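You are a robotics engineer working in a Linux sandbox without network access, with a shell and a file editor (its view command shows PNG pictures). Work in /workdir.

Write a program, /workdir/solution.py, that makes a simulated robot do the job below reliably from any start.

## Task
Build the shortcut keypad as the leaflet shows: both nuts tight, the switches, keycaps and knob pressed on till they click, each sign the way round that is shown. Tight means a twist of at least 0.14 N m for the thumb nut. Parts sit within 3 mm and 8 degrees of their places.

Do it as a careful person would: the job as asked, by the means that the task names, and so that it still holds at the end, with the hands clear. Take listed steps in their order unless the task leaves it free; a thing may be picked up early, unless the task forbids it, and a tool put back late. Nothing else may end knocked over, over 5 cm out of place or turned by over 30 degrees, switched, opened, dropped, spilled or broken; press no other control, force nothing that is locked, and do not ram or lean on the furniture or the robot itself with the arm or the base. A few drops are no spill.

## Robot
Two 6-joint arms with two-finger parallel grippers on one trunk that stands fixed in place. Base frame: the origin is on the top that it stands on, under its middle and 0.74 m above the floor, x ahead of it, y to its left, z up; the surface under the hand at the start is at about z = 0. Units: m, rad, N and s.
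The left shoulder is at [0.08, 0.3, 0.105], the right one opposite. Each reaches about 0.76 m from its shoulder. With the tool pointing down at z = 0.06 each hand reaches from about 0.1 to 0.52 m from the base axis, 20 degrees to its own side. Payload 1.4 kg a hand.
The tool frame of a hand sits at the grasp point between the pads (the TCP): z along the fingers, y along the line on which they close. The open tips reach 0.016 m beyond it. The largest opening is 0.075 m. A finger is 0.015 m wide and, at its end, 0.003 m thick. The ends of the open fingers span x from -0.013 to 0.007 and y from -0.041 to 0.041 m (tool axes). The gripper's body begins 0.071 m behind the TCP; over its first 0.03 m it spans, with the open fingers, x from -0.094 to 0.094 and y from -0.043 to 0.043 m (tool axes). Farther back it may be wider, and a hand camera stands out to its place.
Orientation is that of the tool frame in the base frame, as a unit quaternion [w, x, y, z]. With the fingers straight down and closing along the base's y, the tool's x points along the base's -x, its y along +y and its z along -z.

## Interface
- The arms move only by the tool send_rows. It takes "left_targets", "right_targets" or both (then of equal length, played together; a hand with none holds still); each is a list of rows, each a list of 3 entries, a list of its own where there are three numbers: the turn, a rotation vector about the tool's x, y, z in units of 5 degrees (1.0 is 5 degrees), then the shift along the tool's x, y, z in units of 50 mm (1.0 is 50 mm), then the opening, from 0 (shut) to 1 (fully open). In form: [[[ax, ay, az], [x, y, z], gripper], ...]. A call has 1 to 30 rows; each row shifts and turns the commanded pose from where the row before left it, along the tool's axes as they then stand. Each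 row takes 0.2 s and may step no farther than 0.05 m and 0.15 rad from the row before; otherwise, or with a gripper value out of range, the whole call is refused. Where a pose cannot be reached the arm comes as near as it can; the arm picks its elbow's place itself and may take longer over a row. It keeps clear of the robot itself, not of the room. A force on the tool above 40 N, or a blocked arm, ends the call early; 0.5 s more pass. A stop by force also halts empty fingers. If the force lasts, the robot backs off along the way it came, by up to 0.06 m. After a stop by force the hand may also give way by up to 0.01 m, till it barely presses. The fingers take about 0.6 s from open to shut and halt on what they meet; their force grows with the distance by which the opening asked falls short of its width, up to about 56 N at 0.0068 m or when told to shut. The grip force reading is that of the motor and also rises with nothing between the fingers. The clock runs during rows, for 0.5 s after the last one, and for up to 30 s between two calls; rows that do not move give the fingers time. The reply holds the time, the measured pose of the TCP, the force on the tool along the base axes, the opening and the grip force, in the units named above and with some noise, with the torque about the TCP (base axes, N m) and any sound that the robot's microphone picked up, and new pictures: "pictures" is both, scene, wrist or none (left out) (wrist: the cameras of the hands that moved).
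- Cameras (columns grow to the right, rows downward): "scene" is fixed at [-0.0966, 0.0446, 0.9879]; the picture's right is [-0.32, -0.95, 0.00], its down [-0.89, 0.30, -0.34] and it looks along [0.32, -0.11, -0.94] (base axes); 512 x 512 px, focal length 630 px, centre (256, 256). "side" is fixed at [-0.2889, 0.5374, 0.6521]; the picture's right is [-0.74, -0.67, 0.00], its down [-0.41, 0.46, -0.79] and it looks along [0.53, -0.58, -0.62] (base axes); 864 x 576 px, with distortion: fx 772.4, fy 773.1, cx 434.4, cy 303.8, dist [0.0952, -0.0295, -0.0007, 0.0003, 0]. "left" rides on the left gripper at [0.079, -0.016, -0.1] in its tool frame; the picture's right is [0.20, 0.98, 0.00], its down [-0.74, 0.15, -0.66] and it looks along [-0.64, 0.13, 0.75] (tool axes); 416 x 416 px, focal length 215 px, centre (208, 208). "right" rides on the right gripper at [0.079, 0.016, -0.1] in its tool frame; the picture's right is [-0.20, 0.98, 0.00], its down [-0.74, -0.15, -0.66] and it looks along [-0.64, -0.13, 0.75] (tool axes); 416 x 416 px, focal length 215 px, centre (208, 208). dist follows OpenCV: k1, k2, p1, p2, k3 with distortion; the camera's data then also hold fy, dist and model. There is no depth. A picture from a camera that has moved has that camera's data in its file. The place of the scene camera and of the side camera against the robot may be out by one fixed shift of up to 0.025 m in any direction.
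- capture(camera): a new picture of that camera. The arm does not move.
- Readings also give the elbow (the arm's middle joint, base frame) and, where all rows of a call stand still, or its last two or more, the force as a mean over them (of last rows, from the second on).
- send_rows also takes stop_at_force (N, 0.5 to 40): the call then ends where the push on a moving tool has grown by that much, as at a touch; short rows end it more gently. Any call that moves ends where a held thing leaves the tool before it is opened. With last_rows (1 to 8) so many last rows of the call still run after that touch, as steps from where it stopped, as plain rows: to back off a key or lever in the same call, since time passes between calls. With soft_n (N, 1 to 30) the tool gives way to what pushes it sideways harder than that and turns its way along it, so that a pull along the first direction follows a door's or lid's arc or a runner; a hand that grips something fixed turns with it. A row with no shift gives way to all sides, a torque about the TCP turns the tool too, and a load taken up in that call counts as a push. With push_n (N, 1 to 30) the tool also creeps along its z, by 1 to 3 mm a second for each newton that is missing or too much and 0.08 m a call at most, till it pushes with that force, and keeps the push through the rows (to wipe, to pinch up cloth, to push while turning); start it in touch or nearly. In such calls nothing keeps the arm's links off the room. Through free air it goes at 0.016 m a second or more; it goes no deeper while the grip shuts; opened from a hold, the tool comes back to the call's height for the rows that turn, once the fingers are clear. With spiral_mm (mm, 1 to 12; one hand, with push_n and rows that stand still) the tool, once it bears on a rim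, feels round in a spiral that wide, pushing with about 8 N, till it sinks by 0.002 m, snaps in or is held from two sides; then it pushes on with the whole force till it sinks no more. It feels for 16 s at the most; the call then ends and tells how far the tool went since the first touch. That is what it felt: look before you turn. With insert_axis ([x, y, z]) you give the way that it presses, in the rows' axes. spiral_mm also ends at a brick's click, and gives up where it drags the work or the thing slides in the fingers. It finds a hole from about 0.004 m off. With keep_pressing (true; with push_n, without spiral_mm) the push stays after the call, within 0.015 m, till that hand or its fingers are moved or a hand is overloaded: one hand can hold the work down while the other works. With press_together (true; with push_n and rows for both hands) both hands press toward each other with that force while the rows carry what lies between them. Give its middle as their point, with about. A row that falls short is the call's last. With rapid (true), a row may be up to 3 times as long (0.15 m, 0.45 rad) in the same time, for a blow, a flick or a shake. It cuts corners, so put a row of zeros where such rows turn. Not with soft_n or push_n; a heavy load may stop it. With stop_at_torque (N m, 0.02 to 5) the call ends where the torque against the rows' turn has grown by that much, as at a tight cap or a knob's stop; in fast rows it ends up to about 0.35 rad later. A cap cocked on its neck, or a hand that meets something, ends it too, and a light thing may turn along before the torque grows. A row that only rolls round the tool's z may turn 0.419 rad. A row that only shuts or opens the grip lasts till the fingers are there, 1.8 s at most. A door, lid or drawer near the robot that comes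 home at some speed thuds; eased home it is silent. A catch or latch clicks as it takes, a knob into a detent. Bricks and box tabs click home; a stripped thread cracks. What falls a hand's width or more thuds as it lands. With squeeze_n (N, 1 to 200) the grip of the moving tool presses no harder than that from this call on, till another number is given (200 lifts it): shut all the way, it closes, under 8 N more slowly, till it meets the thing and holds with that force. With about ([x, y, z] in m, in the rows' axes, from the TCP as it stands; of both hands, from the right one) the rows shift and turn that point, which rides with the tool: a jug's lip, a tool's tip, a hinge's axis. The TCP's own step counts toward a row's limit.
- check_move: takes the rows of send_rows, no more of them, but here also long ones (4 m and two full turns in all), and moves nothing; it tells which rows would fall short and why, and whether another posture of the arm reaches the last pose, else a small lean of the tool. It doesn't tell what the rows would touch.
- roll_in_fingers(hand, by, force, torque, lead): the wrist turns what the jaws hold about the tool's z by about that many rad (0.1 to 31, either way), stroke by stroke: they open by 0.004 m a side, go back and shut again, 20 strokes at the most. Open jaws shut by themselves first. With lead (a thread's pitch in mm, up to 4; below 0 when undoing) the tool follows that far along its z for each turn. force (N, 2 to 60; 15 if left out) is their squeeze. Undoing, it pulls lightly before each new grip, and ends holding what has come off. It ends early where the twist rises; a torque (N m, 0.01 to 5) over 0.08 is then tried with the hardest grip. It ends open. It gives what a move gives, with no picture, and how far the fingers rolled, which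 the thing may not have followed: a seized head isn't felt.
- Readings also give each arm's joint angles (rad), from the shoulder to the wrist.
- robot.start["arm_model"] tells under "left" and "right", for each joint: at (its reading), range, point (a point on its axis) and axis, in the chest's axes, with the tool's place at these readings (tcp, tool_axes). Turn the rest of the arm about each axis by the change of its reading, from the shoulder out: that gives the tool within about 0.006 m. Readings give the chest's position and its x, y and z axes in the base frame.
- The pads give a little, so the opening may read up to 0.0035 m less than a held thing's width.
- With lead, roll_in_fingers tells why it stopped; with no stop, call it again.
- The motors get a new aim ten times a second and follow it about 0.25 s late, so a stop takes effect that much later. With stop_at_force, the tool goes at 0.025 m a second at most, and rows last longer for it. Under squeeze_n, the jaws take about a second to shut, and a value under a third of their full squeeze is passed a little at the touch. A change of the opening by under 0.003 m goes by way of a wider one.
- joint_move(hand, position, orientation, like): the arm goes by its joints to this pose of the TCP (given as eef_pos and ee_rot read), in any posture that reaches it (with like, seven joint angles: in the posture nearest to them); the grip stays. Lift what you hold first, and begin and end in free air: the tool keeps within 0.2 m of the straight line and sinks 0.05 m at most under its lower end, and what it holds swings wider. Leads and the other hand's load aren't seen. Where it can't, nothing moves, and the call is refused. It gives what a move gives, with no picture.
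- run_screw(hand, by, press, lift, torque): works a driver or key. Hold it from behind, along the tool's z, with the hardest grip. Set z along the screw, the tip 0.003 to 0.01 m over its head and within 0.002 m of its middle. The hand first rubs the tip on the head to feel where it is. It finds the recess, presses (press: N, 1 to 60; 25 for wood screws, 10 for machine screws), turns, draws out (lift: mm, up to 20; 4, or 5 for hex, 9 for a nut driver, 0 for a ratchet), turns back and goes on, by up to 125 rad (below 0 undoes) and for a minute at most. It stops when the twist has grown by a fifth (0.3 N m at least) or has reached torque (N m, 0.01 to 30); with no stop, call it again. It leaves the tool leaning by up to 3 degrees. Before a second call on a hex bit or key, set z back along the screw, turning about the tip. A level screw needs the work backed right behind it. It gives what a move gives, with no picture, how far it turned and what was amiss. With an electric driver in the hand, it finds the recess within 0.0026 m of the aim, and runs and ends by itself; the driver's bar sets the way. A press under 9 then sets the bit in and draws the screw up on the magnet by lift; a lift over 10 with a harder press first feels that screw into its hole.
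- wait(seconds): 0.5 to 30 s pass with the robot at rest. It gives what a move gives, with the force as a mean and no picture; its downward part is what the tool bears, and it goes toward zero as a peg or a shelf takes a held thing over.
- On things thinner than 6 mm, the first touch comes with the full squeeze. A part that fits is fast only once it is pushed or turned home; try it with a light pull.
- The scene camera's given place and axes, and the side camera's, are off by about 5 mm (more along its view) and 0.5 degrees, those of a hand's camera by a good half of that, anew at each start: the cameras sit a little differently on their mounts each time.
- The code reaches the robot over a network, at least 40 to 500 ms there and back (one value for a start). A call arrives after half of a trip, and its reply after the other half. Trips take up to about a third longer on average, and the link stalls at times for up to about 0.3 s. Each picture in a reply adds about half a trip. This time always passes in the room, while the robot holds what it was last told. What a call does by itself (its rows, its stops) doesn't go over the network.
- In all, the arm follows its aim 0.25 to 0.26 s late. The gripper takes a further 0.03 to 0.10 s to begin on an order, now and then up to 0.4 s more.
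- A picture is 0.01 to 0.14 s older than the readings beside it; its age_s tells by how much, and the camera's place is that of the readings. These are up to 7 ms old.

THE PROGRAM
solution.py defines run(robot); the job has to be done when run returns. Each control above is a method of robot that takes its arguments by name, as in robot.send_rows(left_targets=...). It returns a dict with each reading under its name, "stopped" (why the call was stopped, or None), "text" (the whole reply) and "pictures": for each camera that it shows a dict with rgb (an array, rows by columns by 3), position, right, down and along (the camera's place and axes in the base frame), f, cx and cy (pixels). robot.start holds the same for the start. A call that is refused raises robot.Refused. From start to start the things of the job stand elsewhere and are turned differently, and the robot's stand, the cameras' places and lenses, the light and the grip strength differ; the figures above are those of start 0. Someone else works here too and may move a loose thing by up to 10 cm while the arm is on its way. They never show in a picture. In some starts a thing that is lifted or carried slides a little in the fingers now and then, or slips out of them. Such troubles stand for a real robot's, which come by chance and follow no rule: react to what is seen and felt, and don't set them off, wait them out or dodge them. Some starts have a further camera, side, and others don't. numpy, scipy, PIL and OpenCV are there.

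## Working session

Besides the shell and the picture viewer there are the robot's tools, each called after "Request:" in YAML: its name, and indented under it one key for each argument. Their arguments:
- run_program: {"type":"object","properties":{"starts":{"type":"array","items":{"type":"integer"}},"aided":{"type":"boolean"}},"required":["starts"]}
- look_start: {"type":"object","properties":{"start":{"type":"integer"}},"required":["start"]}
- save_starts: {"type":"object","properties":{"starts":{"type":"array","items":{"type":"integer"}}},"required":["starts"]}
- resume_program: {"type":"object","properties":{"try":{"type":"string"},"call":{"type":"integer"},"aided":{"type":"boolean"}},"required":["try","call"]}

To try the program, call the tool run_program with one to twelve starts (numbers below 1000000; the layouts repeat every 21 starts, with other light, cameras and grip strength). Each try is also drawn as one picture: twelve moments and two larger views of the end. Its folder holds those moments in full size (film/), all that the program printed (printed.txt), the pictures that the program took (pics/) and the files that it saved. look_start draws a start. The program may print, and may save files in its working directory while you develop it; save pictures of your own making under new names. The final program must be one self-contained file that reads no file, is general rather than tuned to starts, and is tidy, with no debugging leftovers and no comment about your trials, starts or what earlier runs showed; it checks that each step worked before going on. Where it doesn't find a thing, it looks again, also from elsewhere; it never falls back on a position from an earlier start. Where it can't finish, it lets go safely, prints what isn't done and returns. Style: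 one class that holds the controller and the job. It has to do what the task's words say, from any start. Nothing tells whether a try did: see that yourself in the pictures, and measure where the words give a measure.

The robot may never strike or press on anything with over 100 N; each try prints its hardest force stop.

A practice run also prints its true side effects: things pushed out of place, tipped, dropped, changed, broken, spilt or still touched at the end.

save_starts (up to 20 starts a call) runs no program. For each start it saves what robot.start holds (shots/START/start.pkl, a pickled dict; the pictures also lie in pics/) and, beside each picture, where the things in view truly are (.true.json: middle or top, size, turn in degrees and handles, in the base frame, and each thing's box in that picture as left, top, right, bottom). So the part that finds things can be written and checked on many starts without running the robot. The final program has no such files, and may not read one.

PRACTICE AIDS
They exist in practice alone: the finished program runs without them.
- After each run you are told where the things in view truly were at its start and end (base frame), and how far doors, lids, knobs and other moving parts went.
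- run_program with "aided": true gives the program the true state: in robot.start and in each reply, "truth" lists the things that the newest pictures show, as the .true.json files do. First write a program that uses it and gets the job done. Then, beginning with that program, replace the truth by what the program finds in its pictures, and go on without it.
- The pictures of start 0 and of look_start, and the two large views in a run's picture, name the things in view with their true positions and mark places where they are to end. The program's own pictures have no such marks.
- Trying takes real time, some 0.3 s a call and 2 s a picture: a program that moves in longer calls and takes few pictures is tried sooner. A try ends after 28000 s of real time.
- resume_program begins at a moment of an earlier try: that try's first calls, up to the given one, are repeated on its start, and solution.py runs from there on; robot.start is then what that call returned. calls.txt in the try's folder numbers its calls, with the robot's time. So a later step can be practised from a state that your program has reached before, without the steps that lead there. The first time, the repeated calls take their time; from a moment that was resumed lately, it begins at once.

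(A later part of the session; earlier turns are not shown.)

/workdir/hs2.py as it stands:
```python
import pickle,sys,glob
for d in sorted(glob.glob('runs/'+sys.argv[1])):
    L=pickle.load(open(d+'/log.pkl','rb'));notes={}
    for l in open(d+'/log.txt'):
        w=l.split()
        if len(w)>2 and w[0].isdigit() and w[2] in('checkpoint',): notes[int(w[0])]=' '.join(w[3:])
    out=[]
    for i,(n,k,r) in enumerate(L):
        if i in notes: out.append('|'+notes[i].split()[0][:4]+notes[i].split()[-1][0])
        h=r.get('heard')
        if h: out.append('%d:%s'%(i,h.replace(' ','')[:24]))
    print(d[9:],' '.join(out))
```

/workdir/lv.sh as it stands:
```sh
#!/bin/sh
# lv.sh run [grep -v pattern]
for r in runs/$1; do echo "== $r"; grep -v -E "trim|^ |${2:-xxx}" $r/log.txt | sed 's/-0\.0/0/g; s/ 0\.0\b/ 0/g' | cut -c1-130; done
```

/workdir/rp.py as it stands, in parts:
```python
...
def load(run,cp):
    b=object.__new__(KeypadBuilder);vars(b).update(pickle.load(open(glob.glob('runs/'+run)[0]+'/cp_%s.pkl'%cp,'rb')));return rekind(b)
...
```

```bash
cd /workdir; cat > hs3.py <<'EOF'
import pickle,sys,glob,numpy as np
d=glob.glob('runs/'+sys.argv[1])[0];lo,hi=map(int,sys.argv[2:4]);keys=sys.argv[4].split(',')
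L=pickle.load(open(d+'/log.pkl','rb'));notes={}
for l in open(d+'/log.txt'):
    w=l.split()
    if len(w)>2 and w[0].isdigit() and w[2]!='trim': notes.setdefault(int(w[0]),[]).append(w[2])
for i in range(lo,hi+1):
    n,k,r=L[i]
    if n!='send_rows': continue
    a='left' if 'left_targets' in k else 'right'
    T=['%s %d,%d z%d-%d t%d y%d'%(t['name'][:3],t['centre'][0]*1e3,t['centre'][1]*1e3,round(t['foot_top_z'][0]*1e3),round(t['foot_top_z'][1]*1e3),t['tilt'],t.get('yaw',t.get('turn',0))) for t in r.get('truth') or [] if any(x in t['name'] for x in keys)]
    print(i,a[0],len(k[a+'_targets']),np.round(np.array(r[a+'_eef_pos'])*1e3,1),'F',np.round(r[a+'_wrist_force']).astype(int),'g%.1f'%(r[a+'_finger_gap']*1e3),r.get('heard') or '',';'.join(T),','.join(notes.get(i,[])))
EOF
python - <<'EOF'
import pickle
L=pickle.load(open('/workdir/runs/058_start110/log.pkl','rb'));print(L[588][2]['truth'][0]);print(L[588][2]['text'][:1500])
EOF
python hs3.py 058_start110 586 603 teal,red; python hs3.py 058_start112 832 846 teal,red;  python hs3.py 058_start106 1049 1063 teal,red; python hs3.py 058_start106 1164 1172 teal,red
```

```text
{'name': 'keypad base', 'centre': [0.225, 0.323, 0.019], 'size': [0.226, 0.074, 0.037], 'yaw': -84.0, 'tilt': 0, 'foot_top_z': [0.0, 0.037]}
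clock: 913.5
left_eef_pos: [0.2265, 0.3845, 0.0518]
left_ee_rot: [0.0, 0.677, 0.736, -0.005]
left_wrist_force: [-0.7, 0.4, 0.3]
left_ft_torque: [0.02, 0.03, -0.01]
left_finger_gap: 0.017
left_finger_force: 34.2
left_joint angles: [-0.239, -0.34, 0.0, 2.396, 1.093, 1.566, -1.726]
left_elbow: [-0.0074, 0.2868, 0.3541]
right_eef_pos: [0.2045, -0.4826, 0.1759]
right_ee_rot: [0.06, 0.432, 0.899, -0.031]
right_wrist_force: [0.2, 1.0, -0.3]
right_ft_torque: [0.0, 0.02, 0.0]
right_finger_gap: 0.075
right_finger_force: 0.0
right_joint angles: [-0.899, -0.086, 0.0, 1.689, 1.403, 1.574, -0.003]
right_elbow: [0.059, -0.2971, 0.3688]
left joints allow a turn about the tool's z of: [0.175, -4.189]
chest position: [-0.0001, 0.0001, 0.1049]
chest axes: [[1.0, 0.0, 0.0], [0.0, 1.0, 0.0], [0.0, 0.0, 1.0]]
heard: snap, pop
586 l 1 [229.2 383.8  60.1] F [ 2 -1  0] g17.0  red 226,384 z20-35 t0 y-174;tea 229,383 z39-51 t3 y-84 
587 l 1 [228.  384.7  60.4] F [1 0 1] g17.0  red 226,384 z20-35 t0 y-174;tea 227,384 z40-52 t3 y-84 aligned
588 l 4 [226.5 384.5  51.8] F [-1  0  0] g17.0 snap, pop red 225,384 z20-35 t1 y-174;tea 225,384 z32-43 t1 y-83 
589 l 2 [226.8 384.3  51.4] F [ 0 -1  3] g17.0  red 226,384 z19-35 t1 y-174;tea 225,384 z31-43 t1 y-83 
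590 l 2 [227.2 384.1  51.3] F [ 0 -1  6] g17.0  red 226,384 z19-35 t0 y-174;tea 226,384 z31-43 t1 y-83 descend,sunk
591 l 4 [227.2 383.   50.9] F [1 1 9] g17.0  red 226,384 z19-35 t0 y-174;tea 226,384 z31-42 t1 y-83 bear
592 l 1 [227.5 384.3  51.5] F [-2  0  2] g17.0  red 226,384 z19-35 t0 y-174;tea 226,385 z31-43 t1 y-83 eased
593 l 1 [227.  384.6  50.7] F [1 0 0] g26.6  red 226,384 z20-35 t0 y-174;tea 226,384 z32-43 t0 y-83 
594 l 2 [227.5 384.3  74.6] F [ 0  0 -1] g26.6  red 226,384 z20-35 t0 y-174;tea 226,384 z32-43 t0 y-83 left,make_fast
597 l 6 [227.7 384.2  76.8] F [0 0 0] g0.1  red 226,384 z20-35 t0 y-174;tea 226,384 z32-43 t0 y-83 keypad
598 l 1 [231.7 385.2  67. ] F [0 1 0] g0.1  red 226,384 z20-35 t0 y-174;tea 226,384 z32-43 t0 y-83 
599 l 1 [229.6 384.2  64.5] F [1 1 1] g0.1  red 226,384 z20-35 t0 y-174;tea 226,384 z32-43 t0 y-83 
600 l 4 [228.1 383.4  58.2] F [-1  0  5] g0.1  red 226,384 z19-35 t0 y-174;tea 226,384 z31-42 t0 y-83 descend
601 l 5 [228.1 382.5  57.3] F [ 0  0 14] g0.1  red 226,384 z19-35 t0 y-174;tea 226,384 z31-42 t0 y-83 
602 l 1 [228.3 383.5  58.3] F [ 0 -1  3] g0.1  red 226,385 z19-35 t0 y-174;tea 226,385 z31-43 t0 y-83 
603 l 2 [227.1 383.8  81.5] F [0 0 0] g0.1  red 226,384 z20-35 t0 y-174;tea 226,384 z32-43 t0 y-83 pressed
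832 l 1 [257.4 225.4  62.6] F [0 0 0] g17.0  red 254,224 z20-35 t0 y-89;tea 256,222 z41-53 t2 y-89 
833 l 1 [257.3 225.5  62.5] F [ 1 -1  1] g17.0  red 254,224 z20-35 t0 y-89;tea 256,222 z41-53 t2 y-89 aligned
834 l 4 [255.5 227.4  52.3] F [-2  0  5] g17.0 snap red 254,224 z20-35 t0 y-89;tea 254,224 z32-43 t0 y-89 descend,sunk
835 l 5 [254.1 227.5  51.8] F [ 1  1 12] g17.0  red 254,224 z20-35 t0 y-89;tea 254,224 z32-43 t1 y-89 bear
836 l 1 [255.2 227.5  52.8] F [ 0 -2  0] g17.0 pop red 254,224 z20-35 t1 y-89;tea 254,224 z32-43 t1 y-89 eased
837 l 1 [254.5 227.5  52. ] F [0 0 0] g27.1  red 254,224 z20-35 t0 y-89;tea 254,224 z32-43 t0 y-88 
838 l 2 [251.9 228.   72.2] F [ 0 -1 -2] g27.1  red 254,224 z20-35 t0 y-89;tea 254,224 z32-43 t0 y-88 left,make_fast
841 l 6 [256.6 222.7  79.4] F [-1  1  1] g0.1  red 254,224 z20-35 t0 y-89;tea 254,224 z32-43 t0 y-88 keypad
842 l 1 [257.2 221.8  66.3] F [1 1 0] g0.1  red 254,224 z20-35 t0 y-89;tea 254,224 z32-43 t0 y-88 
843 l 4 [255.8 221.3  59.3] F [-1  1  6] g0.1  red 254,224 z19-35 t1 y-89;tea 254,224 z31-43 t1 y-88 descend
844 l 7 [254.3 222.7  58.2] F [ 0  1 14] g0.1  red 254,224 z19-35 t1 y-88;tea 254,224 z31-42 t1 y-88 
845 l 1 [255.5 220.5  59.6] F [0 2 3] g0.1  red 254,224 z19-35 t1 y-88;tea 254,224 z31-43 t1 y-88 
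846 l 2 [253.4 220.5  81.8] F [0 0 0] g0.1  red 254,224 z20-35 t0 y-88;tea 254,224 z32-43 t0 y-88 pressed
1049 r 1 [ 115.4 -134.5   63.4] F [-1  0  0] g17.2  red 113,-129 z20-35 t0 y3;tea 114,-128 z42-54 t3 y93 aligned
1050 r 4 [ 114.9 -136.2   54.6] F [-1  1  0] g17.2  red 113,-129 z20-35 t0 y3;tea 113,-130 z33-45 t2 y93 
1051 r 2 [ 114.9 -135.9   53.5] F [-1 -1  1] g17.2 snap red 113,-129 z20-35 t0 y3;tea 113,-129 z32-44 t2 y93 descend,sunk
1052 r 4 [ 114.1 -135.7   52.5] F [0 2 7] g17.2 pop red 113,-129 z19-35 t1 y2;tea 113,-129 z31-43 t2 y93 bear
1053 r 1 [ 114.5 -136.3   53. ] F [-1 -1  2] g17.2  red 113,-129 z19-35 t2 y2;tea 113,-129 z31-43 t2 y93 eased
1054 r 1 [ 114.3 -136.6   53.1] F [1 0 0] g26.7  red 113,-129 z21-36 t0 y2;tea 113,-129 z33-44 t0 y93 
1055 r 2 [ 113.9 -138.4   75.6] F [-1  1  0] g26.7  red 113,-129 z21-36 t0 y2;tea 113,-129 z33-44 t0 y93 left,make_fast
1058 r 4 [ 114.4 -134.1   77.1] F [ 0 -2  0] g0.0  red 113,-129 z21-36 t0 y2;tea 113,-129 z33-44 t0 y93 keypad
1059 r 1 [ 115.2 -130.5   68.6] F [0 1 0] g0.0  red 113,-129 z21-36 t0 y2;tea 113,-129 z33-44 t0 y93 
1060 r 1 [ 115.5 -132.4   66.3] F [-1  2  0] g0.0  red 113,-129 z21-36 t0 y2;tea 113,-129 z33-44 t0 y93 
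1061 r 4 [ 114.9 -134.8   59.9] F [0 0 4] g0.0  red 113,-129 z19-35 t0 y3;tea 113,-129 z31-42 t0 y93 descend
1062 r 3 [ 114.4 -134.3   59.4] F [ 0  1 14] g0.0  red 113,-129 z19-35 t1 y3;tea 113,-129 z31-42 t1 y93 
1063 r 1 [ 114.3 -134.6   60.5] F [0 1 0] g0.0  red 113,-129 z20-35 t0 y3;tea 113,-129 z32-43 t0 y93 
1165 r 15 [ 126.7 -132.1   61.8] F [ 1 -1  1] g33.1  red 113,-129 z20-35 t0 y3;tea 113,-129 z32-43 t0 y93 confirm
1167 r 1 [ 125.8 -133.1   46.8] F [0 0 1] g33.1  red 113,-129 z20-35 t0 y3;tea 113,-129 z32-43 t0 y93 
1168 r 1 [ 121.7 -132.7   46.7] F [ 6 -1  8] g33.3 pop red 113,-129 z20-35 t0 y3;tea 113,-129 z32-43 t0 y93 
1169 r 6 [ 116.2 -132.7   46.2] F [10 -3 15] g32.6 snap red 113,-129 z20-35 t0 y3;tea 113,-129 z32-43 t0 y93 descend,MISHAP
1170 r 1 [ 116.  -132.2   47.2] F [ 5 -1  5] g32.6  red 113,-129 z20-35 t0 y3;tea 113,-129 z32-43 t0 y93 
1171 r 2 [ 132.  -133.1   56.1] F [-2  0  1] g32.6  red 113,-129 z20-35 t0 y3;tea 113,-129 z32-43 t0 y93 
```

```bash
cd /workdir; python hs3.py 058_start105 1157 1163 teal,red;python hs3.py 058_start105 1231 1238 orange,blue; python hs3.py 058_start107 793 799 teal,red; python hs3.py 058_start107 827 833 orange,blue;  python hs3.py 058_start114 732 738 purple,yellow; python hs3.py 058_start117 803 809 purple,yellow;  python hs3.py 058_start117 744 749 orange,blue; python hs3.py 058_start114 697 702 orange,blue
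```

```text
1157 l 1 [202.4  35.2  57.8] F [ 1 -1  0] g17.3  red 209,42 z20-35 t0 y-92;tea 209,41 z37-49 t2 y-92 
1158 l 1 [202.5  35.2  59.8] F [ 1 -1  0] g17.3  red 209,42 z20-35 t0 y-92;tea 209,41 z39-51 t2 y-92 aligned
1159 l 4 [202.6  35.8  51.3] F [0 0 5] g17.3 snap red 209,42 z20-35 t0 y-92;tea 209,42 z32-43 t2 y-92 descend,sunk
1160 l 3 [202.3  35.4  50.8] F [ 1 -2 14] g17.3  red 209,42 z20-35 t0 y-92;tea 209,42 z32-43 t1 y-92 bear
1161 l 1 [203.   36.1  51.6] F [0 0 2] g17.3  red 209,42 z20-35 t0 y-92;tea 209,42 z32-43 t1 y-93 eased
1162 l 1 [202.8  35.9  51.5] F [0 0 0] g27.1  red 209,42 z20-35 t0 y-92;tea 209,42 z32-43 t0 y-92 
1163 l 2 [201.6  39.6  67. ] F [ 0  0 -1] g27.1  red 209,42 z20-35 t0 y-92;tea 209,42 z32-43 t0 y-92 left,checkpoint
1231 l 1 [204.2  15.1  58.3] F [-1  3 -1] g17.1  blu 208,18 z20-35 t0 y-2;ora 208,16 z39-50 t1 y-92 
1232 l 1 [202.5  14.3  58.2] F [0 0 0] g17.1  blu 208,18 z20-35 t0 y-2;ora 209,15 z39-50 t1 y-92 aligned
1233 l 5 [202.3  16.5  50.7] F [-1  1  2] g17.1 snap blu 208,18 z20-35 t0 y-2;ora 208,18 z31-43 t2 y-92 
1234 l 4 [202.6  16.5  50.3] F [-1  0  5] g17.1 pop blu 208,18 z19-35 t1 y-2;ora 208,18 z31-43 t3 y-92 descend,sunk
1235 l 2 [201.3  15.9  49.5] F [ 0 -1 12] g17.1  blu 208,18 z19-35 t0 y-2;ora 208,18 z31-43 t1 y-92 bear
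1236 l 1 [202.9  16.9  50.8] F [1 0 1] g17.1  blu 208,18 z19-35 t1 y-2;ora 208,18 z31-43 t1 y-92 eased
1237 l 1 [203.1  17.   50.8] F [1 0 0] g27.2  blu 208,18 z20-35 t0 y-2;ora 208,18 z32-43 t0 y-92 
1238 l 2 [203.1  17.9  71.6] F [-1 -1  0] g27.2  blu 208,18 z20-35 t0 y-2;ora 208,18 z32-43 t0 y-92 left,make_fast
793 l 1 [246.6 -31.8  62.2] F [1 0 0] g17.2  red 250,-33 z20-35 t0 y171;tea 251,-33 z42-53 t2 y-99 aligned
794 l 5 [246.4 -31.   52. ] F [0 0 2] g17.2  red 250,-33 z20-35 t0 y171;tea 250,-33 z32-44 t2 y-99 descend,sunk
795 l 4 [246.6 -31.5  50.5] F [-2  0  8] g17.2 snap red 250,-33 z20-35 t0 y171;tea 250,-33 z31-43 t2 y-99 bear
796 l 1 [246.6 -31.6  51.9] F [ 0 -1  2] g17.2  red 250,-33 z20-35 t0 y171;tea 250,-33 z31-43 t2 y-99 eased
797 l 1 [246.7 -31.5  51.8] F [0 0 1] g27.1  red 250,-33 z20-35 t0 y171;tea 250,-33 z32-43 t0 y-99 
798 l 2 [246.  -28.7  70.8] F [ 0  0 -1] g27.1  red 250,-33 z20-35 t0 y171;tea 250,-33 z32-43 t0 y-99 left,checkpoint
827 r 1 [244.8 -59.6  59.2] F [ 1  1 -1] g16.8  blu 246,-57 z20-35 t0 y81;ora 247,-57 z38-50 t4 y-99 
828 r 1 [243.6 -58.3  61. ] F [0 0 0] g16.8  blu 246,-57 z20-35 t0 y81;ora 246,-56 z39-52 t4 y-99 aligned
829 r 5 [244.2 -59.5  51.9] F [0 1 2] g16.8 snap blu 246,-57 z20-35 t0 y81;ora 246,-57 z31-43 t3 y-99 
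830 r 3 [244.4 -59.3  51.7] F [0 0 4] g16.8  blu 246,-57 z20-35 t0 y81;ora 246,-57 z31-43 t3 y-99 descend,sunk
831 r 3 [244.5 -58.9  50.9] F [ 0  2 13] g16.8 pop blu 246,-57 z19-35 t0 y81;ora 246,-57 z31-43 t4 y-99 bear
832 r 1 [244.7 -59.3  51.8] F [1 0 2] g16.8  blu 246,-57 z19-35 t1 y81;ora 246,-57 z31-43 t4 y-99 eased
833 r 1 [244.8 -59.4  51.9] F [0 0 1] g27.0  blu 246,-56 z20-35 t0 y81;ora 246,-56 z32-43 t0 y-99 
732 r 1 [243.5 -94.5  62.5] F [0 0 0] g16.9  yel 245,-102 z20-35 t0 y-91;pur 246,-102 z40-52 t2 y-91 
733 r 1 [244.8 -95.3  62.9] F [0 0 1] g16.9  yel 245,-102 z20-35 t0 y-91;pur 246,-102 z40-52 t2 y-91 aligned
734 r 5 [244.2 -95.8  53.5] F [-1  0  2] g16.9 snap yel 245,-102 z20-35 t0 y-91;pur 245,-103 z32-43 t1 y-92 
735 r 3 [244.1 -95.5  53.4] F [0 0 5] g16.9  yel 245,-102 z20-35 t0 y-91;pur 245,-103 z32-43 t1 y-92 descend,sunk
736 r 3 [243.6 -94.9  52.3] F [ 1  1 12] g16.9 pop yel 245,-102 z19-35 t0 y-91;pur 245,-102 z31-43 t2 y-92 bear
737 r 1 [243.8 -95.8  53.6] F [0 1 3] g16.9  yel 245,-102 z19-35 t1 y-91;pur 245,-103 z31-43 t1 y-92 eased
738 r 1 [243.5 -95.9  53.1] F [0 0 1] g26.8  yel 245,-102 z20-35 t0 y-91;pur 245,-102 z32-43 t0 y-92 
803 l 1 [269.8 118.7  58.6] F [0 0 0] g17.1  yel 272,120 z20-35 t0 y91;pur 272,119 z41-52 t1 y-88 
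804 l 1 [269.9 118.6  58.6] F [0 2 0] g17.1  yel 272,120 z20-35 t0 y91;pur 272,119 z41-52 t1 y-88 aligned
805 l 4 [269.1 119.5  49.8] F [0 1 1] g17.1 snap yel 272,120 z20-35 t0 y91;pur 272,120 z32-44 t2 y-88 
806 l 3 [269.9 119.8  49.1] F [-1  2  3] g17.1  yel 272,120 z20-35 t0 y91;pur 272,120 z31-43 t2 y-88 descend,sunk
807 l 3 [270.3 119.5  48.3] F [1 0 9] g17.1 pop yel 272,120 z19-35 t0 y91;pur 272,120 z31-43 t1 y-88 bear
808 l 1 [270.2 119.8  49.2] F [0 1 3] g17.1  yel 272,120 z19-35 t1 y91;pur 272,120 z31-43 t1 y-88 eased
809 l 1 [270.6 119.8  49.1] F [0 0 0] g27.1  yel 272,120 z20-35 t0 y91;pur 272,120 z32-43 t0 y-88 
744 l 1 [269.5 143.8  58.1] F [0 0 0] g17.3  blu 271,144 z20-35 t0 y-88;ora 272,143 z41-52 t1 y-88 
745 l 1 [269.5 143.7  58.1] F [-1  0  1] g17.3  blu 271,144 z20-35 t0 y-88;ora 272,143 z41-52 t1 y-88 aligned
746 l 4 [269.2 144.5  48.7] F [1 0 0] g17.3 snap blu 271,144 z20-35 t0 y-88;ora 271,144 z32-43 t1 y-88 descend,sunk
747 l 3 [269.3 144.1  48.5] F [ 1 -2 11] g17.3  blu 271,144 z20-35 t0 y-89;ora 271,144 z32-43 t1 y-88 bear
748 l 1 [268.8 144.7  49. ] F [-1  1  0] g17.3  blu 271,144 z20-35 t0 y-89;ora 271,144 z32-43 t1 y-88 eased
749 l 1 [269.6 144.8  48.7] F [ 0 -1  0] g26.8  blu 271,144 z20-35 t0 y-88;ora 271,144 z32-43 t0 y-88 
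697 r 1 [244.9 -70.9  61.3] F [ 1  1 -1] g17.1  blu 246,-78 z20-35 t0 y178;ora 248,-78 z40-51 t1 y-92 
698 r 1 [243.7 -71.3  60.7] F [1 0 0] g17.1  blu 246,-78 z20-35 t0 y178;ora 246,-78 z39-51 t1 y-92 aligned
699 r 4 [243.3 -71.4  52.5] F [-1  0  3] g17.1 snap blu 246,-78 z20-35 t0 y178;ora 246,-78 z32-43 t0 y-92 
700 r 3 [243.3 -71.2  52.2] F [-1 -1  4] g17.1  blu 246,-78 z20-35 t0 y178;ora 246,-78 z32-43 t0 y-92 descend,sunk
701 r 3 [243.4 -71.2  51.9] F [ 1  2 10] g17.1  blu 246,-78 z20-35 t0 y178;ora 246,-78 z32-43 t0 y-92 bear
702 r 1 [243.9 -71.7  52.7] F [1 1 0] g17.1  blu 246,-78 z20-35 t0 y178;ora 246,-78 z32-43 t0 y-92 eased
```

```bash
cd /workdir; python hs2.py '053_start88'; python hs2.py '053_start77'; python hs2.py '043_start6[458]'; python hs2.py '052*';python hs2.py '05[456]*'
```

```text
start88 |boarb |platp |firsn |secon |reds 403:snap 405:pop |blues 452:snap |yells 455:pop 488:snap 490:pop |grees 523:snap 525:pop |brows 557:snap 559:pop |fasts 568:snap 571:pop 581:snap 584:pop 591:snap 594:pop 601:snap 612:snap 613:pop 647:pop 654:snap 664:snap 675:snap 686:snap 697:snap |tealk 962:snap 963:pop |orank
start77 |boarb |platp |firsn |secon |reds 392:snap 394:pop |blues 422:snap 425:pop |yells 456:snap 459:pop |grees 488:snap 490:pop |brows 529:snap 532:pop |fasts 539:snap 543:pop 553:snap 556:pop 563:snap 567:pop 574:snap 578:pop 584:snap 588:pop 633:snap 644:snap 655:snap 666:snap 675:snap |tealk 776:snap |orank 886:snap |purpk 940:snap |pinkk 979:snap |creak
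start64 |boarb |platp |firsn |secon |reds 864:snap 866:pop |blues 893:snap 896:pop |yells 1117:snap 1118:pop |grees |brows 1205:snap 1215:pop |tealk 1270:snap |orank 1303:snap |purpk 1332:snap |pinkk 1361:snap |creak 1395:snap |knobk 1424:snap
start65 |boarb |platp |firsn |secon |reds |blues 512:snap |yells |grees |brows 714:snap 716:pop 717:snap |tealk |orank 952:snap |purpk 1030:snap 1105:snap |pinkk 1184:snap |creak 1255:snap |knobk 1317:snap
start68 |boarb |platp |firsn |secon |reds |blues 394:snap 397:pop |yells |grees |brows |tealk 565:snap |orank 610:snap 611:pop,snap |purpk 660:snap 668:snap 670:pop |pinkk
start68 111:snap 201:snap 246:snap 261:pop 271:snap
start68 
start68 32:snap 34:pop 43:snap 51:pop 52:snap 60:pop 75:snap 82:pop 101:snap 109:pop 110:snap 130:pop 131:snap 151:pop 152:snap 161:pop
start68 33:snap 35:pop 41:snap 43:pop 56:snap 59:pop 70:snap 72:pop 84:snap 87:pop 98:snap 100:pop 112:snap 126:pop
```

```bash
cd /workdir; python hs3.py 043_start68 656 672 purple,yellow; python hs3.py 043_start68 607 616 orange,blue;  python hs3.py 043_start65 1028 1036 purple,yellow; python hs3.py 043_start65 1101 1108 purple,yellow,pink,green; python hs3.py 053_start88 960 968 teal,red
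```

```text
656 l 1 [234.  338.9  54.5] F [-1  0  0] g17.4  yel 231,336 z21-36 t0 y96;pur 233,335 z38-50 t2 y-83 
657 l 1 [233.6 339.3  52.8] F [ 1 -1  0] g17.4  yel 231,336 z21-36 t0 y96;pur 233,336 z37-48 t2 y-83 
658 l 1 [233.3 339.5  51.6] F [ 0 -1  2] g17.4  yel 230,336 z21-36 t1 y96;pur 233,336 z36-47 t2 y-83 
659 l 1 [233.5 339.6  50.4] F [1 0 2] g17.4  yel 231,336 z19-35 t0 y96;pur 233,336 z34-46 t2 y-83 
660 l 1 [233.6 339.8  50.4] F [1 0 5] g17.4 snap yel 231,336 z20-35 t0 y96;pur 233,336 z34-46 t2 y-83 
661 l 2 [233.6 340.   50.4] F [1 1 6] g17.4  yel 231,336 z20-35 t0 y96;pur 233,337 z34-46 t2 y-83 keypad
662 l 1 [233.7 339.3  50.2] F [1 1 7] g17.4  yel 231,336 z20-35 t0 y96;pur 233,337 z34-46 t2 y-83 
663 l 2 [233.7 339.5  50.3] F [1 0 6] g17.4  yel 231,336 z20-35 t0 y96;pur 233,337 z34-46 t1 y-83 keypad
664 l 1 [233.5 339.5  50.1] F [0 1 8] g17.4  yel 231,336 z20-35 t0 y96;pur 233,337 z34-46 t1 y-83 
665 l 1 [233.6 339.5  50.1] F [0 0 9] g17.4  yel 231,336 z20-35 t0 y96;pur 233,338 z34-46 t1 y-84 
666 l 2 [233.5 339.6  50.1] F [-1 -1 10] g17.4  yel 231,336 z20-35 t0 y96;pur 233,338 z34-46 t1 y-84 keypad
667 l 3 [233.8 340.1  50.1] F [ 0 -1 12] g17.4  yel 231,336 z20-35 t0 y96;pur 233,338 z34-46 t0 y-83 sunk
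668 l 3 [231.4 337.6  42.9] F [-2  1 20] g18.0 snap yel 231,336 z20-35 t0 y96;pur 231,337 z31-42 t0 y-83 pressed
669 l 1 [232.2 338.2  45. ] F [ 0  0 10] g17.9  yel 231,336 z20-35 t0 y96;pur 231,336 z31-43 t1 y-83 eased
670 l 1 [231.  337.9  41. ] F [0 1 4] g27.6 pop yel 231,336 z20-35 t0 y96;pur 231,336 z32-43 t0 y-83 
671 l 2 [227.9 338.5  56.1] F [ 0  1 -2] g27.6  yel 231,336 z20-35 t0 y96;pur 231,336 z32-43 t0 y-83 left,checkpoint
607 l 1 [229.4 356.9  55.1] F [-1  0  0] g17.4  blu 228,360 z20-35 t0 y6;ora 227,361 z37-49 t2 y-83 
608 l 1 [229.4 357.2  55.1] F [0 0 0] g17.4  blu 228,360 z20-35 t0 y6;ora 227,361 z37-49 t2 y-83 
609 l 2 [229.3 357.1  55.1] F [0 0 0] g17.4  blu 228,360 z20-35 t0 y6;ora 227,361 z37-49 t2 y-83 keypad
610 l 3 [228.6 357.1  52.4] F [ 0 -2  4] g17.4 snap blu 228,360 z20-35 t0 y6;ora 226,361 z34-47 t3 y-83 sunk
611 l 3 [230.6 353.9  47.7] F [ 0  0 14] g17.4 pop, snap blu 228,359 z19-35 t0 y6;ora 228,359 z31-43 t2 y-83 pressed
612 l 1 [230.7 355.3  48.7] F [ 0 -1  3] g17.4  blu 228,360 z19-35 t1 y6;ora 229,360 z31-43 t2 y-83 eased
613 l 1 [231.3 355.3  47.6] F [1 0 0] g27.1  blu 228,360 z20-35 t0 y6;ora 228,360 z32-43 t0 y-83 
614 l 2 [231.1 354.8  69.9] F [0 0 0] g27.1  blu 228,360 z20-35 t0 y6;ora 228,360 z32-43 t0 y-83 left,checkpoint
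1028 l 1 [238.8 -79.6  59.4] F [ 0  1 -1] g17.1  yel 242,-80 z21-36 t0 y81;pur 242,-80 z36-49 t4 y-98 
1029 l 1 [239.9 -81.7  60.4] F [ 0 -1  1] g17.1  yel 242,-80 z21-36 t0 y81;pur 243,-83 z37-49 t4 y-98 
1030 l 1 [237.9 -80.4  58. ] F [0 1 0] g17.1 snap yel 242,-80 z20-35 t0 y81;pur 242,-81 z35-47 t4 y-98 
1031 l 1 [237.5 -80.3  58. ] F [-1  0 -1] g17.1  yel 242,-80 z20-35 t0 y81;pur 242,-81 z35-47 t4 y-98 
1032 l 1 [237.4 -81.2  59.2] F [0 0 0] g17.1  yel 242,-80 z20-35 t0 y81;pur 241,-81 z36-49 t4 y-98 
1033 l 1 [237.3 -81.   58.7] F [0 0 0] g17.1  yel 242,-80 z20-35 t0 y81;pur 241,-81 z36-48 t4 y-98 
1034 l 1 [238.9 -80.2  58.6] F [-1  2  0] g17.1  yel 242,-80 z20-35 t0 y81;pur 241,-82 z36-48 t4 y-98 
1035 l 1 [239.1 -80.3  58.7] F [0 0 0] g17.1  yel 242,-80 z20-35 t0 y81;pur 241,-81 z36-48 t4 y-98 
1036 l 1 [239.2 -80.3  58.4] F [0 0 0] g17.1  yel 242,-80 z20-35 t0 y81;pur 241,-81 z35-48 t4 y-98 
1101 l 1 [236.7 -80.2  56.4] F [ 1  0 -1] g17.1  yel 242,-80 z20-35 t0 y81;gre 238,-103 z21-36 t0 y-9;pur 241,-80 z34-46 t2 y-99;pin 428,-251 z0-11 t0 y31 
1102 l 1 [236.6 -80.2  56.3] F [2 1 1] g17.1  yel 242,-80 z20-35 t0 y81;gre 238,-103 z21-36 t0 y-9;pur 241,-80 z34-46 t2 y-99;pin 428,-251 z0-11 t0 y31 
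1103 l 2 [236.6 -80.2  56.4] F [2 0 1] g17.1  yel 242,-80 z20-35 t0 y81;gre 238,-103 z21-36 t0 y-9;pur 241,-80 z34-46 t2 y-99;pin 428,-251 z0-11 t0 y31 keypad
1104 l 3 [236.8 -79.8  55.3] F [0 2 0] g17.1  yel 242,-80 z20-35 t0 y81;gre 238,-103 z21-36 t0 y-9;pur 241,-80 z33-45 t2 y-99;pin 428,-251 z0-11 t0 y31 sunk
1105 l 4 [236.6 -80.1  51.4] F [ 0 -3 16] g17.1 snap yel 242,-80 z20-35 t0 y81;gre 238,-103 z21-36 t0 y-9;pur 242,-80 z32-43 t1 y-99;pin 428,-251 z0-11 t0 y31 pressed
1106 l 2 [237.5 -79.3  53.8] F [ 0 -1  1] g17.1  yel 242,-80 z20-35 t0 y81;gre 238,-103 z21-36 t0 y-9;pur 242,-80 z32-43 t1 y-99;pin 428,-251 z0-11 t0 y31 eased
1107 l 1 [237.3 -79.3  53. ] F [0 0 0] g27.1  yel 242,-80 z20-35 t0 y81;gre 238,-103 z21-36 t0 y-9;pur 242,-80 z32-43 t0 y-99;pin 428,-251 z0-11 t0 y31 
1108 l 2 [237.6 -77.   77.6] F [-1  1  0] g27.1  yel 242,-80 z20-35 t0 y81;gre 238,-103 z21-36 t0 y-9;pur 242,-80 z32-43 t0 y-99;pin 428,-251 z0-11 t0 y31 left,checkpoint
960 r 1 [ 135.7 -109.    63.7] F [ 0 -1  0] g17.2  red 137,-111 z20-35 t0 y89;tea 137,-110 z42-54 t2 y-2 
961 r 1 [ 135.8 -108.7   63.8] F [ 0  0 -1] g17.2  red 137,-111 z20-35 t0 y89;tea 137,-110 z43-54 t2 y-2 aligned
962 r 5 [ 135.5 -110.9   52.6] F [ 0  0 -2] g17.2 snap red 137,-111 z20-35 t0 y89;tea 137,-111 z32-43 t1 y-2 descend,sunk
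963 r 3 [ 137.8 -111.6   51.6] F [-1  2  8] g17.2 pop red 137,-112 z19-35 t1 y89;tea 137,-112 z31-43 t1 y-1 bear
964 r 1 [ 137.  -111.4   52.2] F [0 0 2] g17.2  red 137,-112 z19-35 t1 y89;tea 137,-112 z31-43 t1 y-1 eased
965 r 1 [ 137.1 -111.4   52.2] F [0 1 0] g27.2  red 137,-111 z21-36 t0 y88;tea 137,-111 z33-44 t0 y-2 
966 r 2 [ 135.1 -114.6   74.1] F [ 1  0 -1] g27.2  red 137,-111 z21-36 t0 y88;tea 137,-111 z33-44 t0 y-2 left,checkpoint
```

```bash
cd /workdir; ./lv.sh 058_start105 'stroke|load|keypad|descend|bear|studs|before' | sed -n '/checkpoint yellow/,/checkpoint green/p' | cut -c1-150
```

```text
332 577s checkpoint yellow switch
336 582s plan yellow switch True left True 3.8 0.00 2 [207.9 0.6]
345 598s confirm yellow switch 0.05 [3.9 4.7 0.1] 0 #34 | z0-16 t0
355 614s located yellow switch 0.48 [115.4 168.5 -0.2] 0 | z0-16 t0
358 614s plan yellow switch True left True 4.9 0.00 3 [209.2 1.2]
369 633s confirm yellow switch 0.39 [0.4 0.5 0] 0 #36 | z0-16 t0
379 644s gap 14.3 [-2.7 0.5 0.7] | z0-16 t1
388 656s aligned [-0.4 -0.6 6.3 -1.7 0.1 0.2] | z31-49 t8
393 664s eased [1.4 -3.3 -1.1 -0.1 -0.1 -0.1] tool [-3.3 1.4] ['snap'] | z20-36 t0
395 667s left ['snap', 'pop'] | z20-35 t0
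395 667s make_fast 0 1 2
396 667s window left 35 6.3
408 683s MISHAP the left arm was stopped: stopped in row 6 (left hand): the held thing left the tool; the commanded pose is no ['s
411 685s window left 35 6.3
433 712s draw [0.0 20.0 9.0 1.0 19.0 33.0 37.0] 20.7
435 715s make_fast 0 1 2
436 715s window left 35 6.3
446 729s MISHAP the left arm was stopped: stopped in row 6 (left hand): the held thing left the tool; the commanded pose is no ['s
449 731s window left 35 6.3
467 753s draw [0.0 18.0 11.0 6.0 21.0 43.0] 19.8
469 756s make_fast 0 1 2
470 756s window left 35 6.3
481 771s MISHAP the left arm was stopped: stopped in row 8 (left hand): the held thing left the tool; the commanded pose is no ['s
484 773s window left 35 6.3
506 800s draw [0.0 22.0 18.0 7.0 27.0 55.0] 19.8
508 803s make_fast 0 1 2
509 803s window left 35 6.3
519 818s MISHAP the left arm was stopped: stopped in row 8 (left hand): the held thing left the tool; the commanded pose is no ['s
522 820s window left 35 6.3
546 850s draw [0.0 21.0 10.0 0 19.0 32.0 45.0] 20.5
548 852s make_fast 0 1 2
549 852s window left 35 6.3
565 873s window right 35 7.3
588 903s pressed yellow switch True 0 ['snap', 'pop', 'snap', 'pop']
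591 908s window left 35 7.3
613 936s draw [0.0 16.0 15.0 9.0 14.0 27.0 33.0] 20.3
618 942s window right 35 7.3
644 977s draw [0.0 10.0 15.0 26.0 28.0 20.0 18.0 3.0 1.0 28.0 26.0 35.0] 19.7
646 979s make_fast 0 1 2
649 983s window left 35 7.3
667 1008s window right 35 7.3
690 1038s pressed yellow switch True 0 ['snap', 'pop', 'snap', 'pop', 'snap', 'pop']
693 1043s window left 35 7.3
716 1072s draw [0.0 35.0 24.0 10.0 13.0 29.0 36.0] 20.4
721 1079s window right 35 7.3
746 1113s draw [0.0 13.0 18.0 23.0 29.0 30.0 18.0 14.0 5.0 10.0 26.0 43.0] 19.7
748 1115s make_fast 0 1 2
751 1119s window left 35 7.3
764 1138s MISHAP the left arm was stopped: stopped in row 8 (left hand): the held thing left the tool; the commanded pose is no ['
767 1141s window left 35 6.3
787 1167s draw [0.0 13.0 12.0 8.0 10.0 34.0 36.0] 20.4
789 1170s make_fast 0 1 2
790 1170s window left 35 6.3
806 1191s window right 35 7.3
829 1221s pressed yellow switch True 1 ['snap', 'pop', 'snap', 'pop', 'snap', 'pop', 'snap']
832 1226s window left 35 7.3
858 1260s draw [0.0 19.0 15.0 23.0 30.0 29.0 20.0 20.0 16.0 -1.0 15.0 34.0 33.0] 20.0
863 1266s window right 35 7.3
883 1293s draw [0.0 12.0 19.0 18.0 25.0 28.0 35.0] 20.8
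885 1295s checkpoint blue switch
889 1299s plan blue switch True left True 3.5 0.00 2 [206.8 25.0]
907 1323s confirm blue switch 0.44 [0.7 0.4 -0.2] 0 #67 | z0-16 t0
915 1332s gap 14.4 [0.6 -0.5 -0.5] | z0-16 t0
923 1342s aligned [0.2 -0.6 4.4 -0.8 -1.1 -0.7] | z28-46 t7
928 1350s eased [0.5 -0.7 -0.3 0.2 0.4 0.1] tool [-0.7 0.5] ['snap'] | z20-35 t0
930 1353s left ['snap'] | z20-35 t0
930 1353s checkpoint red switch
932 1353s plan red switch True left True 5.4 0.00 2 [209.1 51.3]
940 1364s confirm red switch 0.43 [1.7 -1.3 0] 0 #73 | z0-16 t0
945 1369s short? ["row 3 (row 3: the arm would meet the robot's body; short by 0.004 m and 0.017 rad)"]
946 1370s short? ["row 2 (row 2: the arm would meet the robot's body; short by 0.005 m and 0.035 rad)"]
947 1371s short? ["row 2 (row 2: the arm would meet the robot's body; short by 0.004 m and 0.035 rad)"]
948 1372s short? ["row 2 (row 2: the arm would meet the robot's body; short by 0.005 m and 0.035 rad)"]
949 1373s short? ["row 2 (row 2: the arm would meet the robot's body; short by 0.006 m and 0.035 rad)"]
950 1374s short? ["row 2 (row 2: the arm would meet the robot's body; short by 0.004 m and 0.035 rad)"]
951 1375s short? ["row 2 (row 2: the arm would meet the robot's body; short by 0.006 m and 0.035 rad)"]
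955 1381s gap 3.0 [8.1 6.3 2.5] | z0-16 t0
955 1381s MISHAP the fingers missed the red switch ['snap'] | z0-16 t0 [6.0 188.0]
967 1398s located red switch 0.39 [3.4 193.7 -0.1] 0 | z0-16 t0
969 1398s plan red switch True left True 5.7 0.00 2 [210.1 50.5]
980 1422s confirm red switch 0.44 [0.6 -1.1 -0.1] 0 #76 | z0-16 t0
984 1426s short? ["row 5 (row 5: the arm would meet the robot's body; short by 0.006 m and 0.035 rad)"]
985 1427s short? ["row 2 (row 2: the arm would meet the robot's body; short by 0.005 m and 0.035 rad)"]
986 1428s short? ["row 2 (row 2: the arm would meet the robot's body; short by 0.004 m and 0.035 rad)"]
987 1429s short? ["row 2 (row 2: the arm would meet the robot's body; short by 0.006 m and 0.035 rad)"]
988 1430s short? ["row 2 (row 2: the arm would meet the robot's body; short by 0.005 m and 0.035 rad)"]
989 1431s short? ["row 2 (row 2: the arm would meet the robot's body; short by 0.005 m and 0.035 rad)"]
990 1432s short? ["row 2 (row 2: the arm would meet the robot's body; short by 0.006 m and 0.052 rad)"]
994 1438s gap 2.8 [0.6 -7.7 2.9] | z0-16 t4
994 1438s MISHAP the fingers missed the red switch ['snap'] | z0-16 t4 [3.0 186.0]
1006 1456s located red switch 0.34 [-0.1 191.3 0] 0 | z0-16 t0
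1008 1456s plan red switch True left True 9.3 4.0 2 [209.8 50.2]
1018 1474s confirm red switch 0.43 [1.5 -1.4 -0.3] 0 #79 | z0-16 t0
1022 1478s short? ["row 5 (row 5: the arm would meet the robot's body; short by 0.003 m and 0.017 rad)"]
1026 1484s gap 14.3 [1.1 -0.1 -0.3] | z0-16 t0
1040 1499s aligned [-0.4 0.3 7.9 -0.4 -0.3 -0.5] | z30-49 t8
1045 1508s eased [0.3 0.8 0.7 -0.1 0.3 -0.1] tool [0.8 0.3] ['snap'] | z20-35 t1
1047 1510s left ['snap'] | z20-35 t0
1047 1510s checkpoint green switch
```

```bash
cd /workdir; cat > hs3.py <<'EOF'
import pickle,sys,glob,numpy as np
d=glob.glob('runs/'+sys.argv[1])[0];lo,hi=map(int,sys.argv[2:4]);keys=sys.argv[4].split(',')
L=pickle.load(open(d+'/log.pkl','rb'));notes={}
for l in open(d+'/log.txt'):
    w=l.split()
    if len(w)>2 and w[0].isdigit(): notes.setdefault(int(w[0]),[]).append(w[2])
for i in range(lo,hi+1):
    n,k,r=L[i]
    if n!='send_rows': continue
    a='left' if 'left_targets' in k else 'right';p=np.array(r[a+'_eef_pos'])
    T=[t for t in r.get('truth') or [] if any(x in t['name'] for x in keys)]
    if 'nut' in keys and T: T=[min(T,key=lambda t:np.linalg.norm(t['centre']-p))]
    T=['%s %d,%d z%d-%d t%d y%d'%(t['name'][:3],t['centre'][0]*1e3,t['centre'][1]*1e3,round(t['foot_top_z'][0]*1e3),round(t['foot_top_z'][1]*1e3),t['tilt'],t.get('yaw',t.get('turn',0))) for t in T]
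    print(i,a[0],len(k[a+'_targets']),'%.0f,%.0f,%.0f'%tuple(p*1e3),'j%.0f'%np.degrees(r[a+'_joint angles'][6]),'F%d,%d,%d'%tuple(np.round(r[a+'_wrist_force'])),'T%.2f'%r[a+'_ft_torque'][2],'g%.1f/%d'%(r[a+'_finger_gap']*1e3,r[a+'_finger_force']),r.get('heard') or '','STOP' if r['stopped'] else '',';'.join(T),','.join(notes.get(i,[])))
EOF
python hs3.py 058_start105 404 412 nut; python hs3.py 058_start105 556 590 nut;
```

```text
404 l 1 206,71,63 j26 F0,0,0 T-0.01 g34.2/0   thu 212,76 z25-38 t0 y133 trim
405 l 2 207,69,50 j26 F-1,1,0 T-0.01 g34.2/0   thu 212,76 z25-38 t0 y133 
406 l 4 206,69,45 j-48 F1,-3,0 T0.01 g34.2/0   thu 212,76 z25-38 t0 y133 
407 l 1 206,69,45 j-48 F2,0,2 T0.08 g20.7/34   thu 212,76 z25-38 t0 y133 
408 l 8 221,61,45 j18 F2,0,0 T0.01 g0.0/42  STOP thu 211,76 z25-38 t0 y133 MISHAP
409 l 1 221,60,45 j18 F0,0,1 T0.01 g26.0/0   thu 211,76 z25-38 t0 y133 
410 l 2 217,62,68 j18 F0,0,-2 T0.00 g26.0/0   thu 211,76 z25-38 t0 y133 
556 l 1 203,71,64 j27 F0,0,0 T0.02 g34.0/0   thu 210,77 z25-38 t0 y131 trim
557 l 2 206,67,52 j27 F0,0,0 T0.01 g34.0/0   thu 210,77 z25-38 t0 y131 
558 l 4 203,70,47 j-47 F0,1,0 T0.01 g34.0/0   thu 210,77 z25-38 t0 y131 
559 l 1 204,69,47 j-47 F2,-2,0 T0.02 g20.7/33   thu 210,77 z25-38 t0 y131 
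560 l 8 214,84,47 j107 F4,3,2 T-0.01 g2.0/0   thu 209,77 z25-38 t0 y131 
561 l 1 212,85,46 j107 F0,0,-1 T-0.02 g14.1/0   thu 209,76 z25-38 t0 y131 
562 l 2 210,84,71 j108 F0,0,0 T-0.05 g14.1/0   thu 209,76 z25-38 t0 y131 
564 l 15 203,479,174 j0 F1,0,-1 T0.02 g14.1/0   thu 209,76 z25-38 t0 y131 
567 r 14 214,-122,68 j21 F0,0,1 T0.04 g0.0/19   thu 203,-114 z25-38 t0 y-127 keypad
568 r 1 213,-122,59 j21 F2,1,0 T0.00 g0.0/18   thu 203,-114 z25-38 t0 y-127 trim
569 r 1 211,-120,58 j21 F-1,-1,0 T-0.05 g0.0/18   thu 203,-114 z25-38 t0 y-127 trim
570 r 4 210,-121,55 j21 F0,0,6 T0.00 g0.0/18   thu 203,-114 z25-38 t0 y-127 descend
571 r 2 207,-125,62 j22 F0,1,-2 T0.00 g0.0/18   thu 203,-114 z25-38 t0 y-127 
572 r 1 207,-124,64 j22 F0,0,-1 T-0.01 g33.9/0   thu 203,-114 z25-38 t0 y-127 trim
573 r 1 209,-123,64 j22 F-1,0,-1 T0.00 g33.9/0   thu 203,-114 z25-38 t0 y-127 trim
574 r 2 210,-121,50 j22 F1,1,0 T0.04 g33.9/0   thu 203,-114 z25-38 t0 y-127 
575 r 4 209,-116,41 j102 F0,1,2 T0.00 g33.9/0   thu 203,-114 z25-38 t0 y-127 
576 r 1 207,-118,41 j102 F1,1,0 T0.04 g20.9/36   thu 203,-114 z25-38 t0 y-127 
577 r 8 215,-117,48 j-51 F0,2,0 T-0.06 g19.4/32   thu 203,-114 z25-38 t0 y17 
578 r 1 214,-119,48 j-51 F0,0,0 T0.00 g31.3/0   thu 203,-114 z25-38 t0 y17 
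579 r 2 213,-123,71 j-51 F0,0,0 T0.04 g31.3/0   thu 203,-114 z25-38 t0 y17 
582 r 8 221,-11,77 j-25 F0,-1,0 T-0.01 g0.1/21   thu 209,76 z25-38 t0 y131 keypad
583 r 1 220,-14,62 j-25 F0,1,0 T0.01 g0.1/21   thu 209,76 z25-38 t0 y131 trim
584 r 1 220,-13,61 j-25 F1,1,1 T0.03 g0.1/21   thu 209,76 z25-38 t0 y131 trim
585 r 5 219,-15,55 j-25 F0,-1,5 T-0.01 g0.1/21 snap  thu 209,76 z25-38 t0 y131 descend
586 r 6 218,-14,54 j-25 F0,-1,17 T-0.01 g0.1/21   thu 209,76 z25-38 t0 y131 
587 r 1 219,-15,55 j-25 F0,1,6 T-0.02 g0.1/21   thu 209,76 z25-38 t0 y131 
588 r 2 217,-19,71 j-25 F1,0,0 T0.01 g0.1/21 pop  thu 203,-114 z25-38 t0 y17 pressed
590 r 21 206,-480,175 j0 F1,-2,0 T0.00 g0.1/21   thu 203,-114 z25-38 t0 y17 
```

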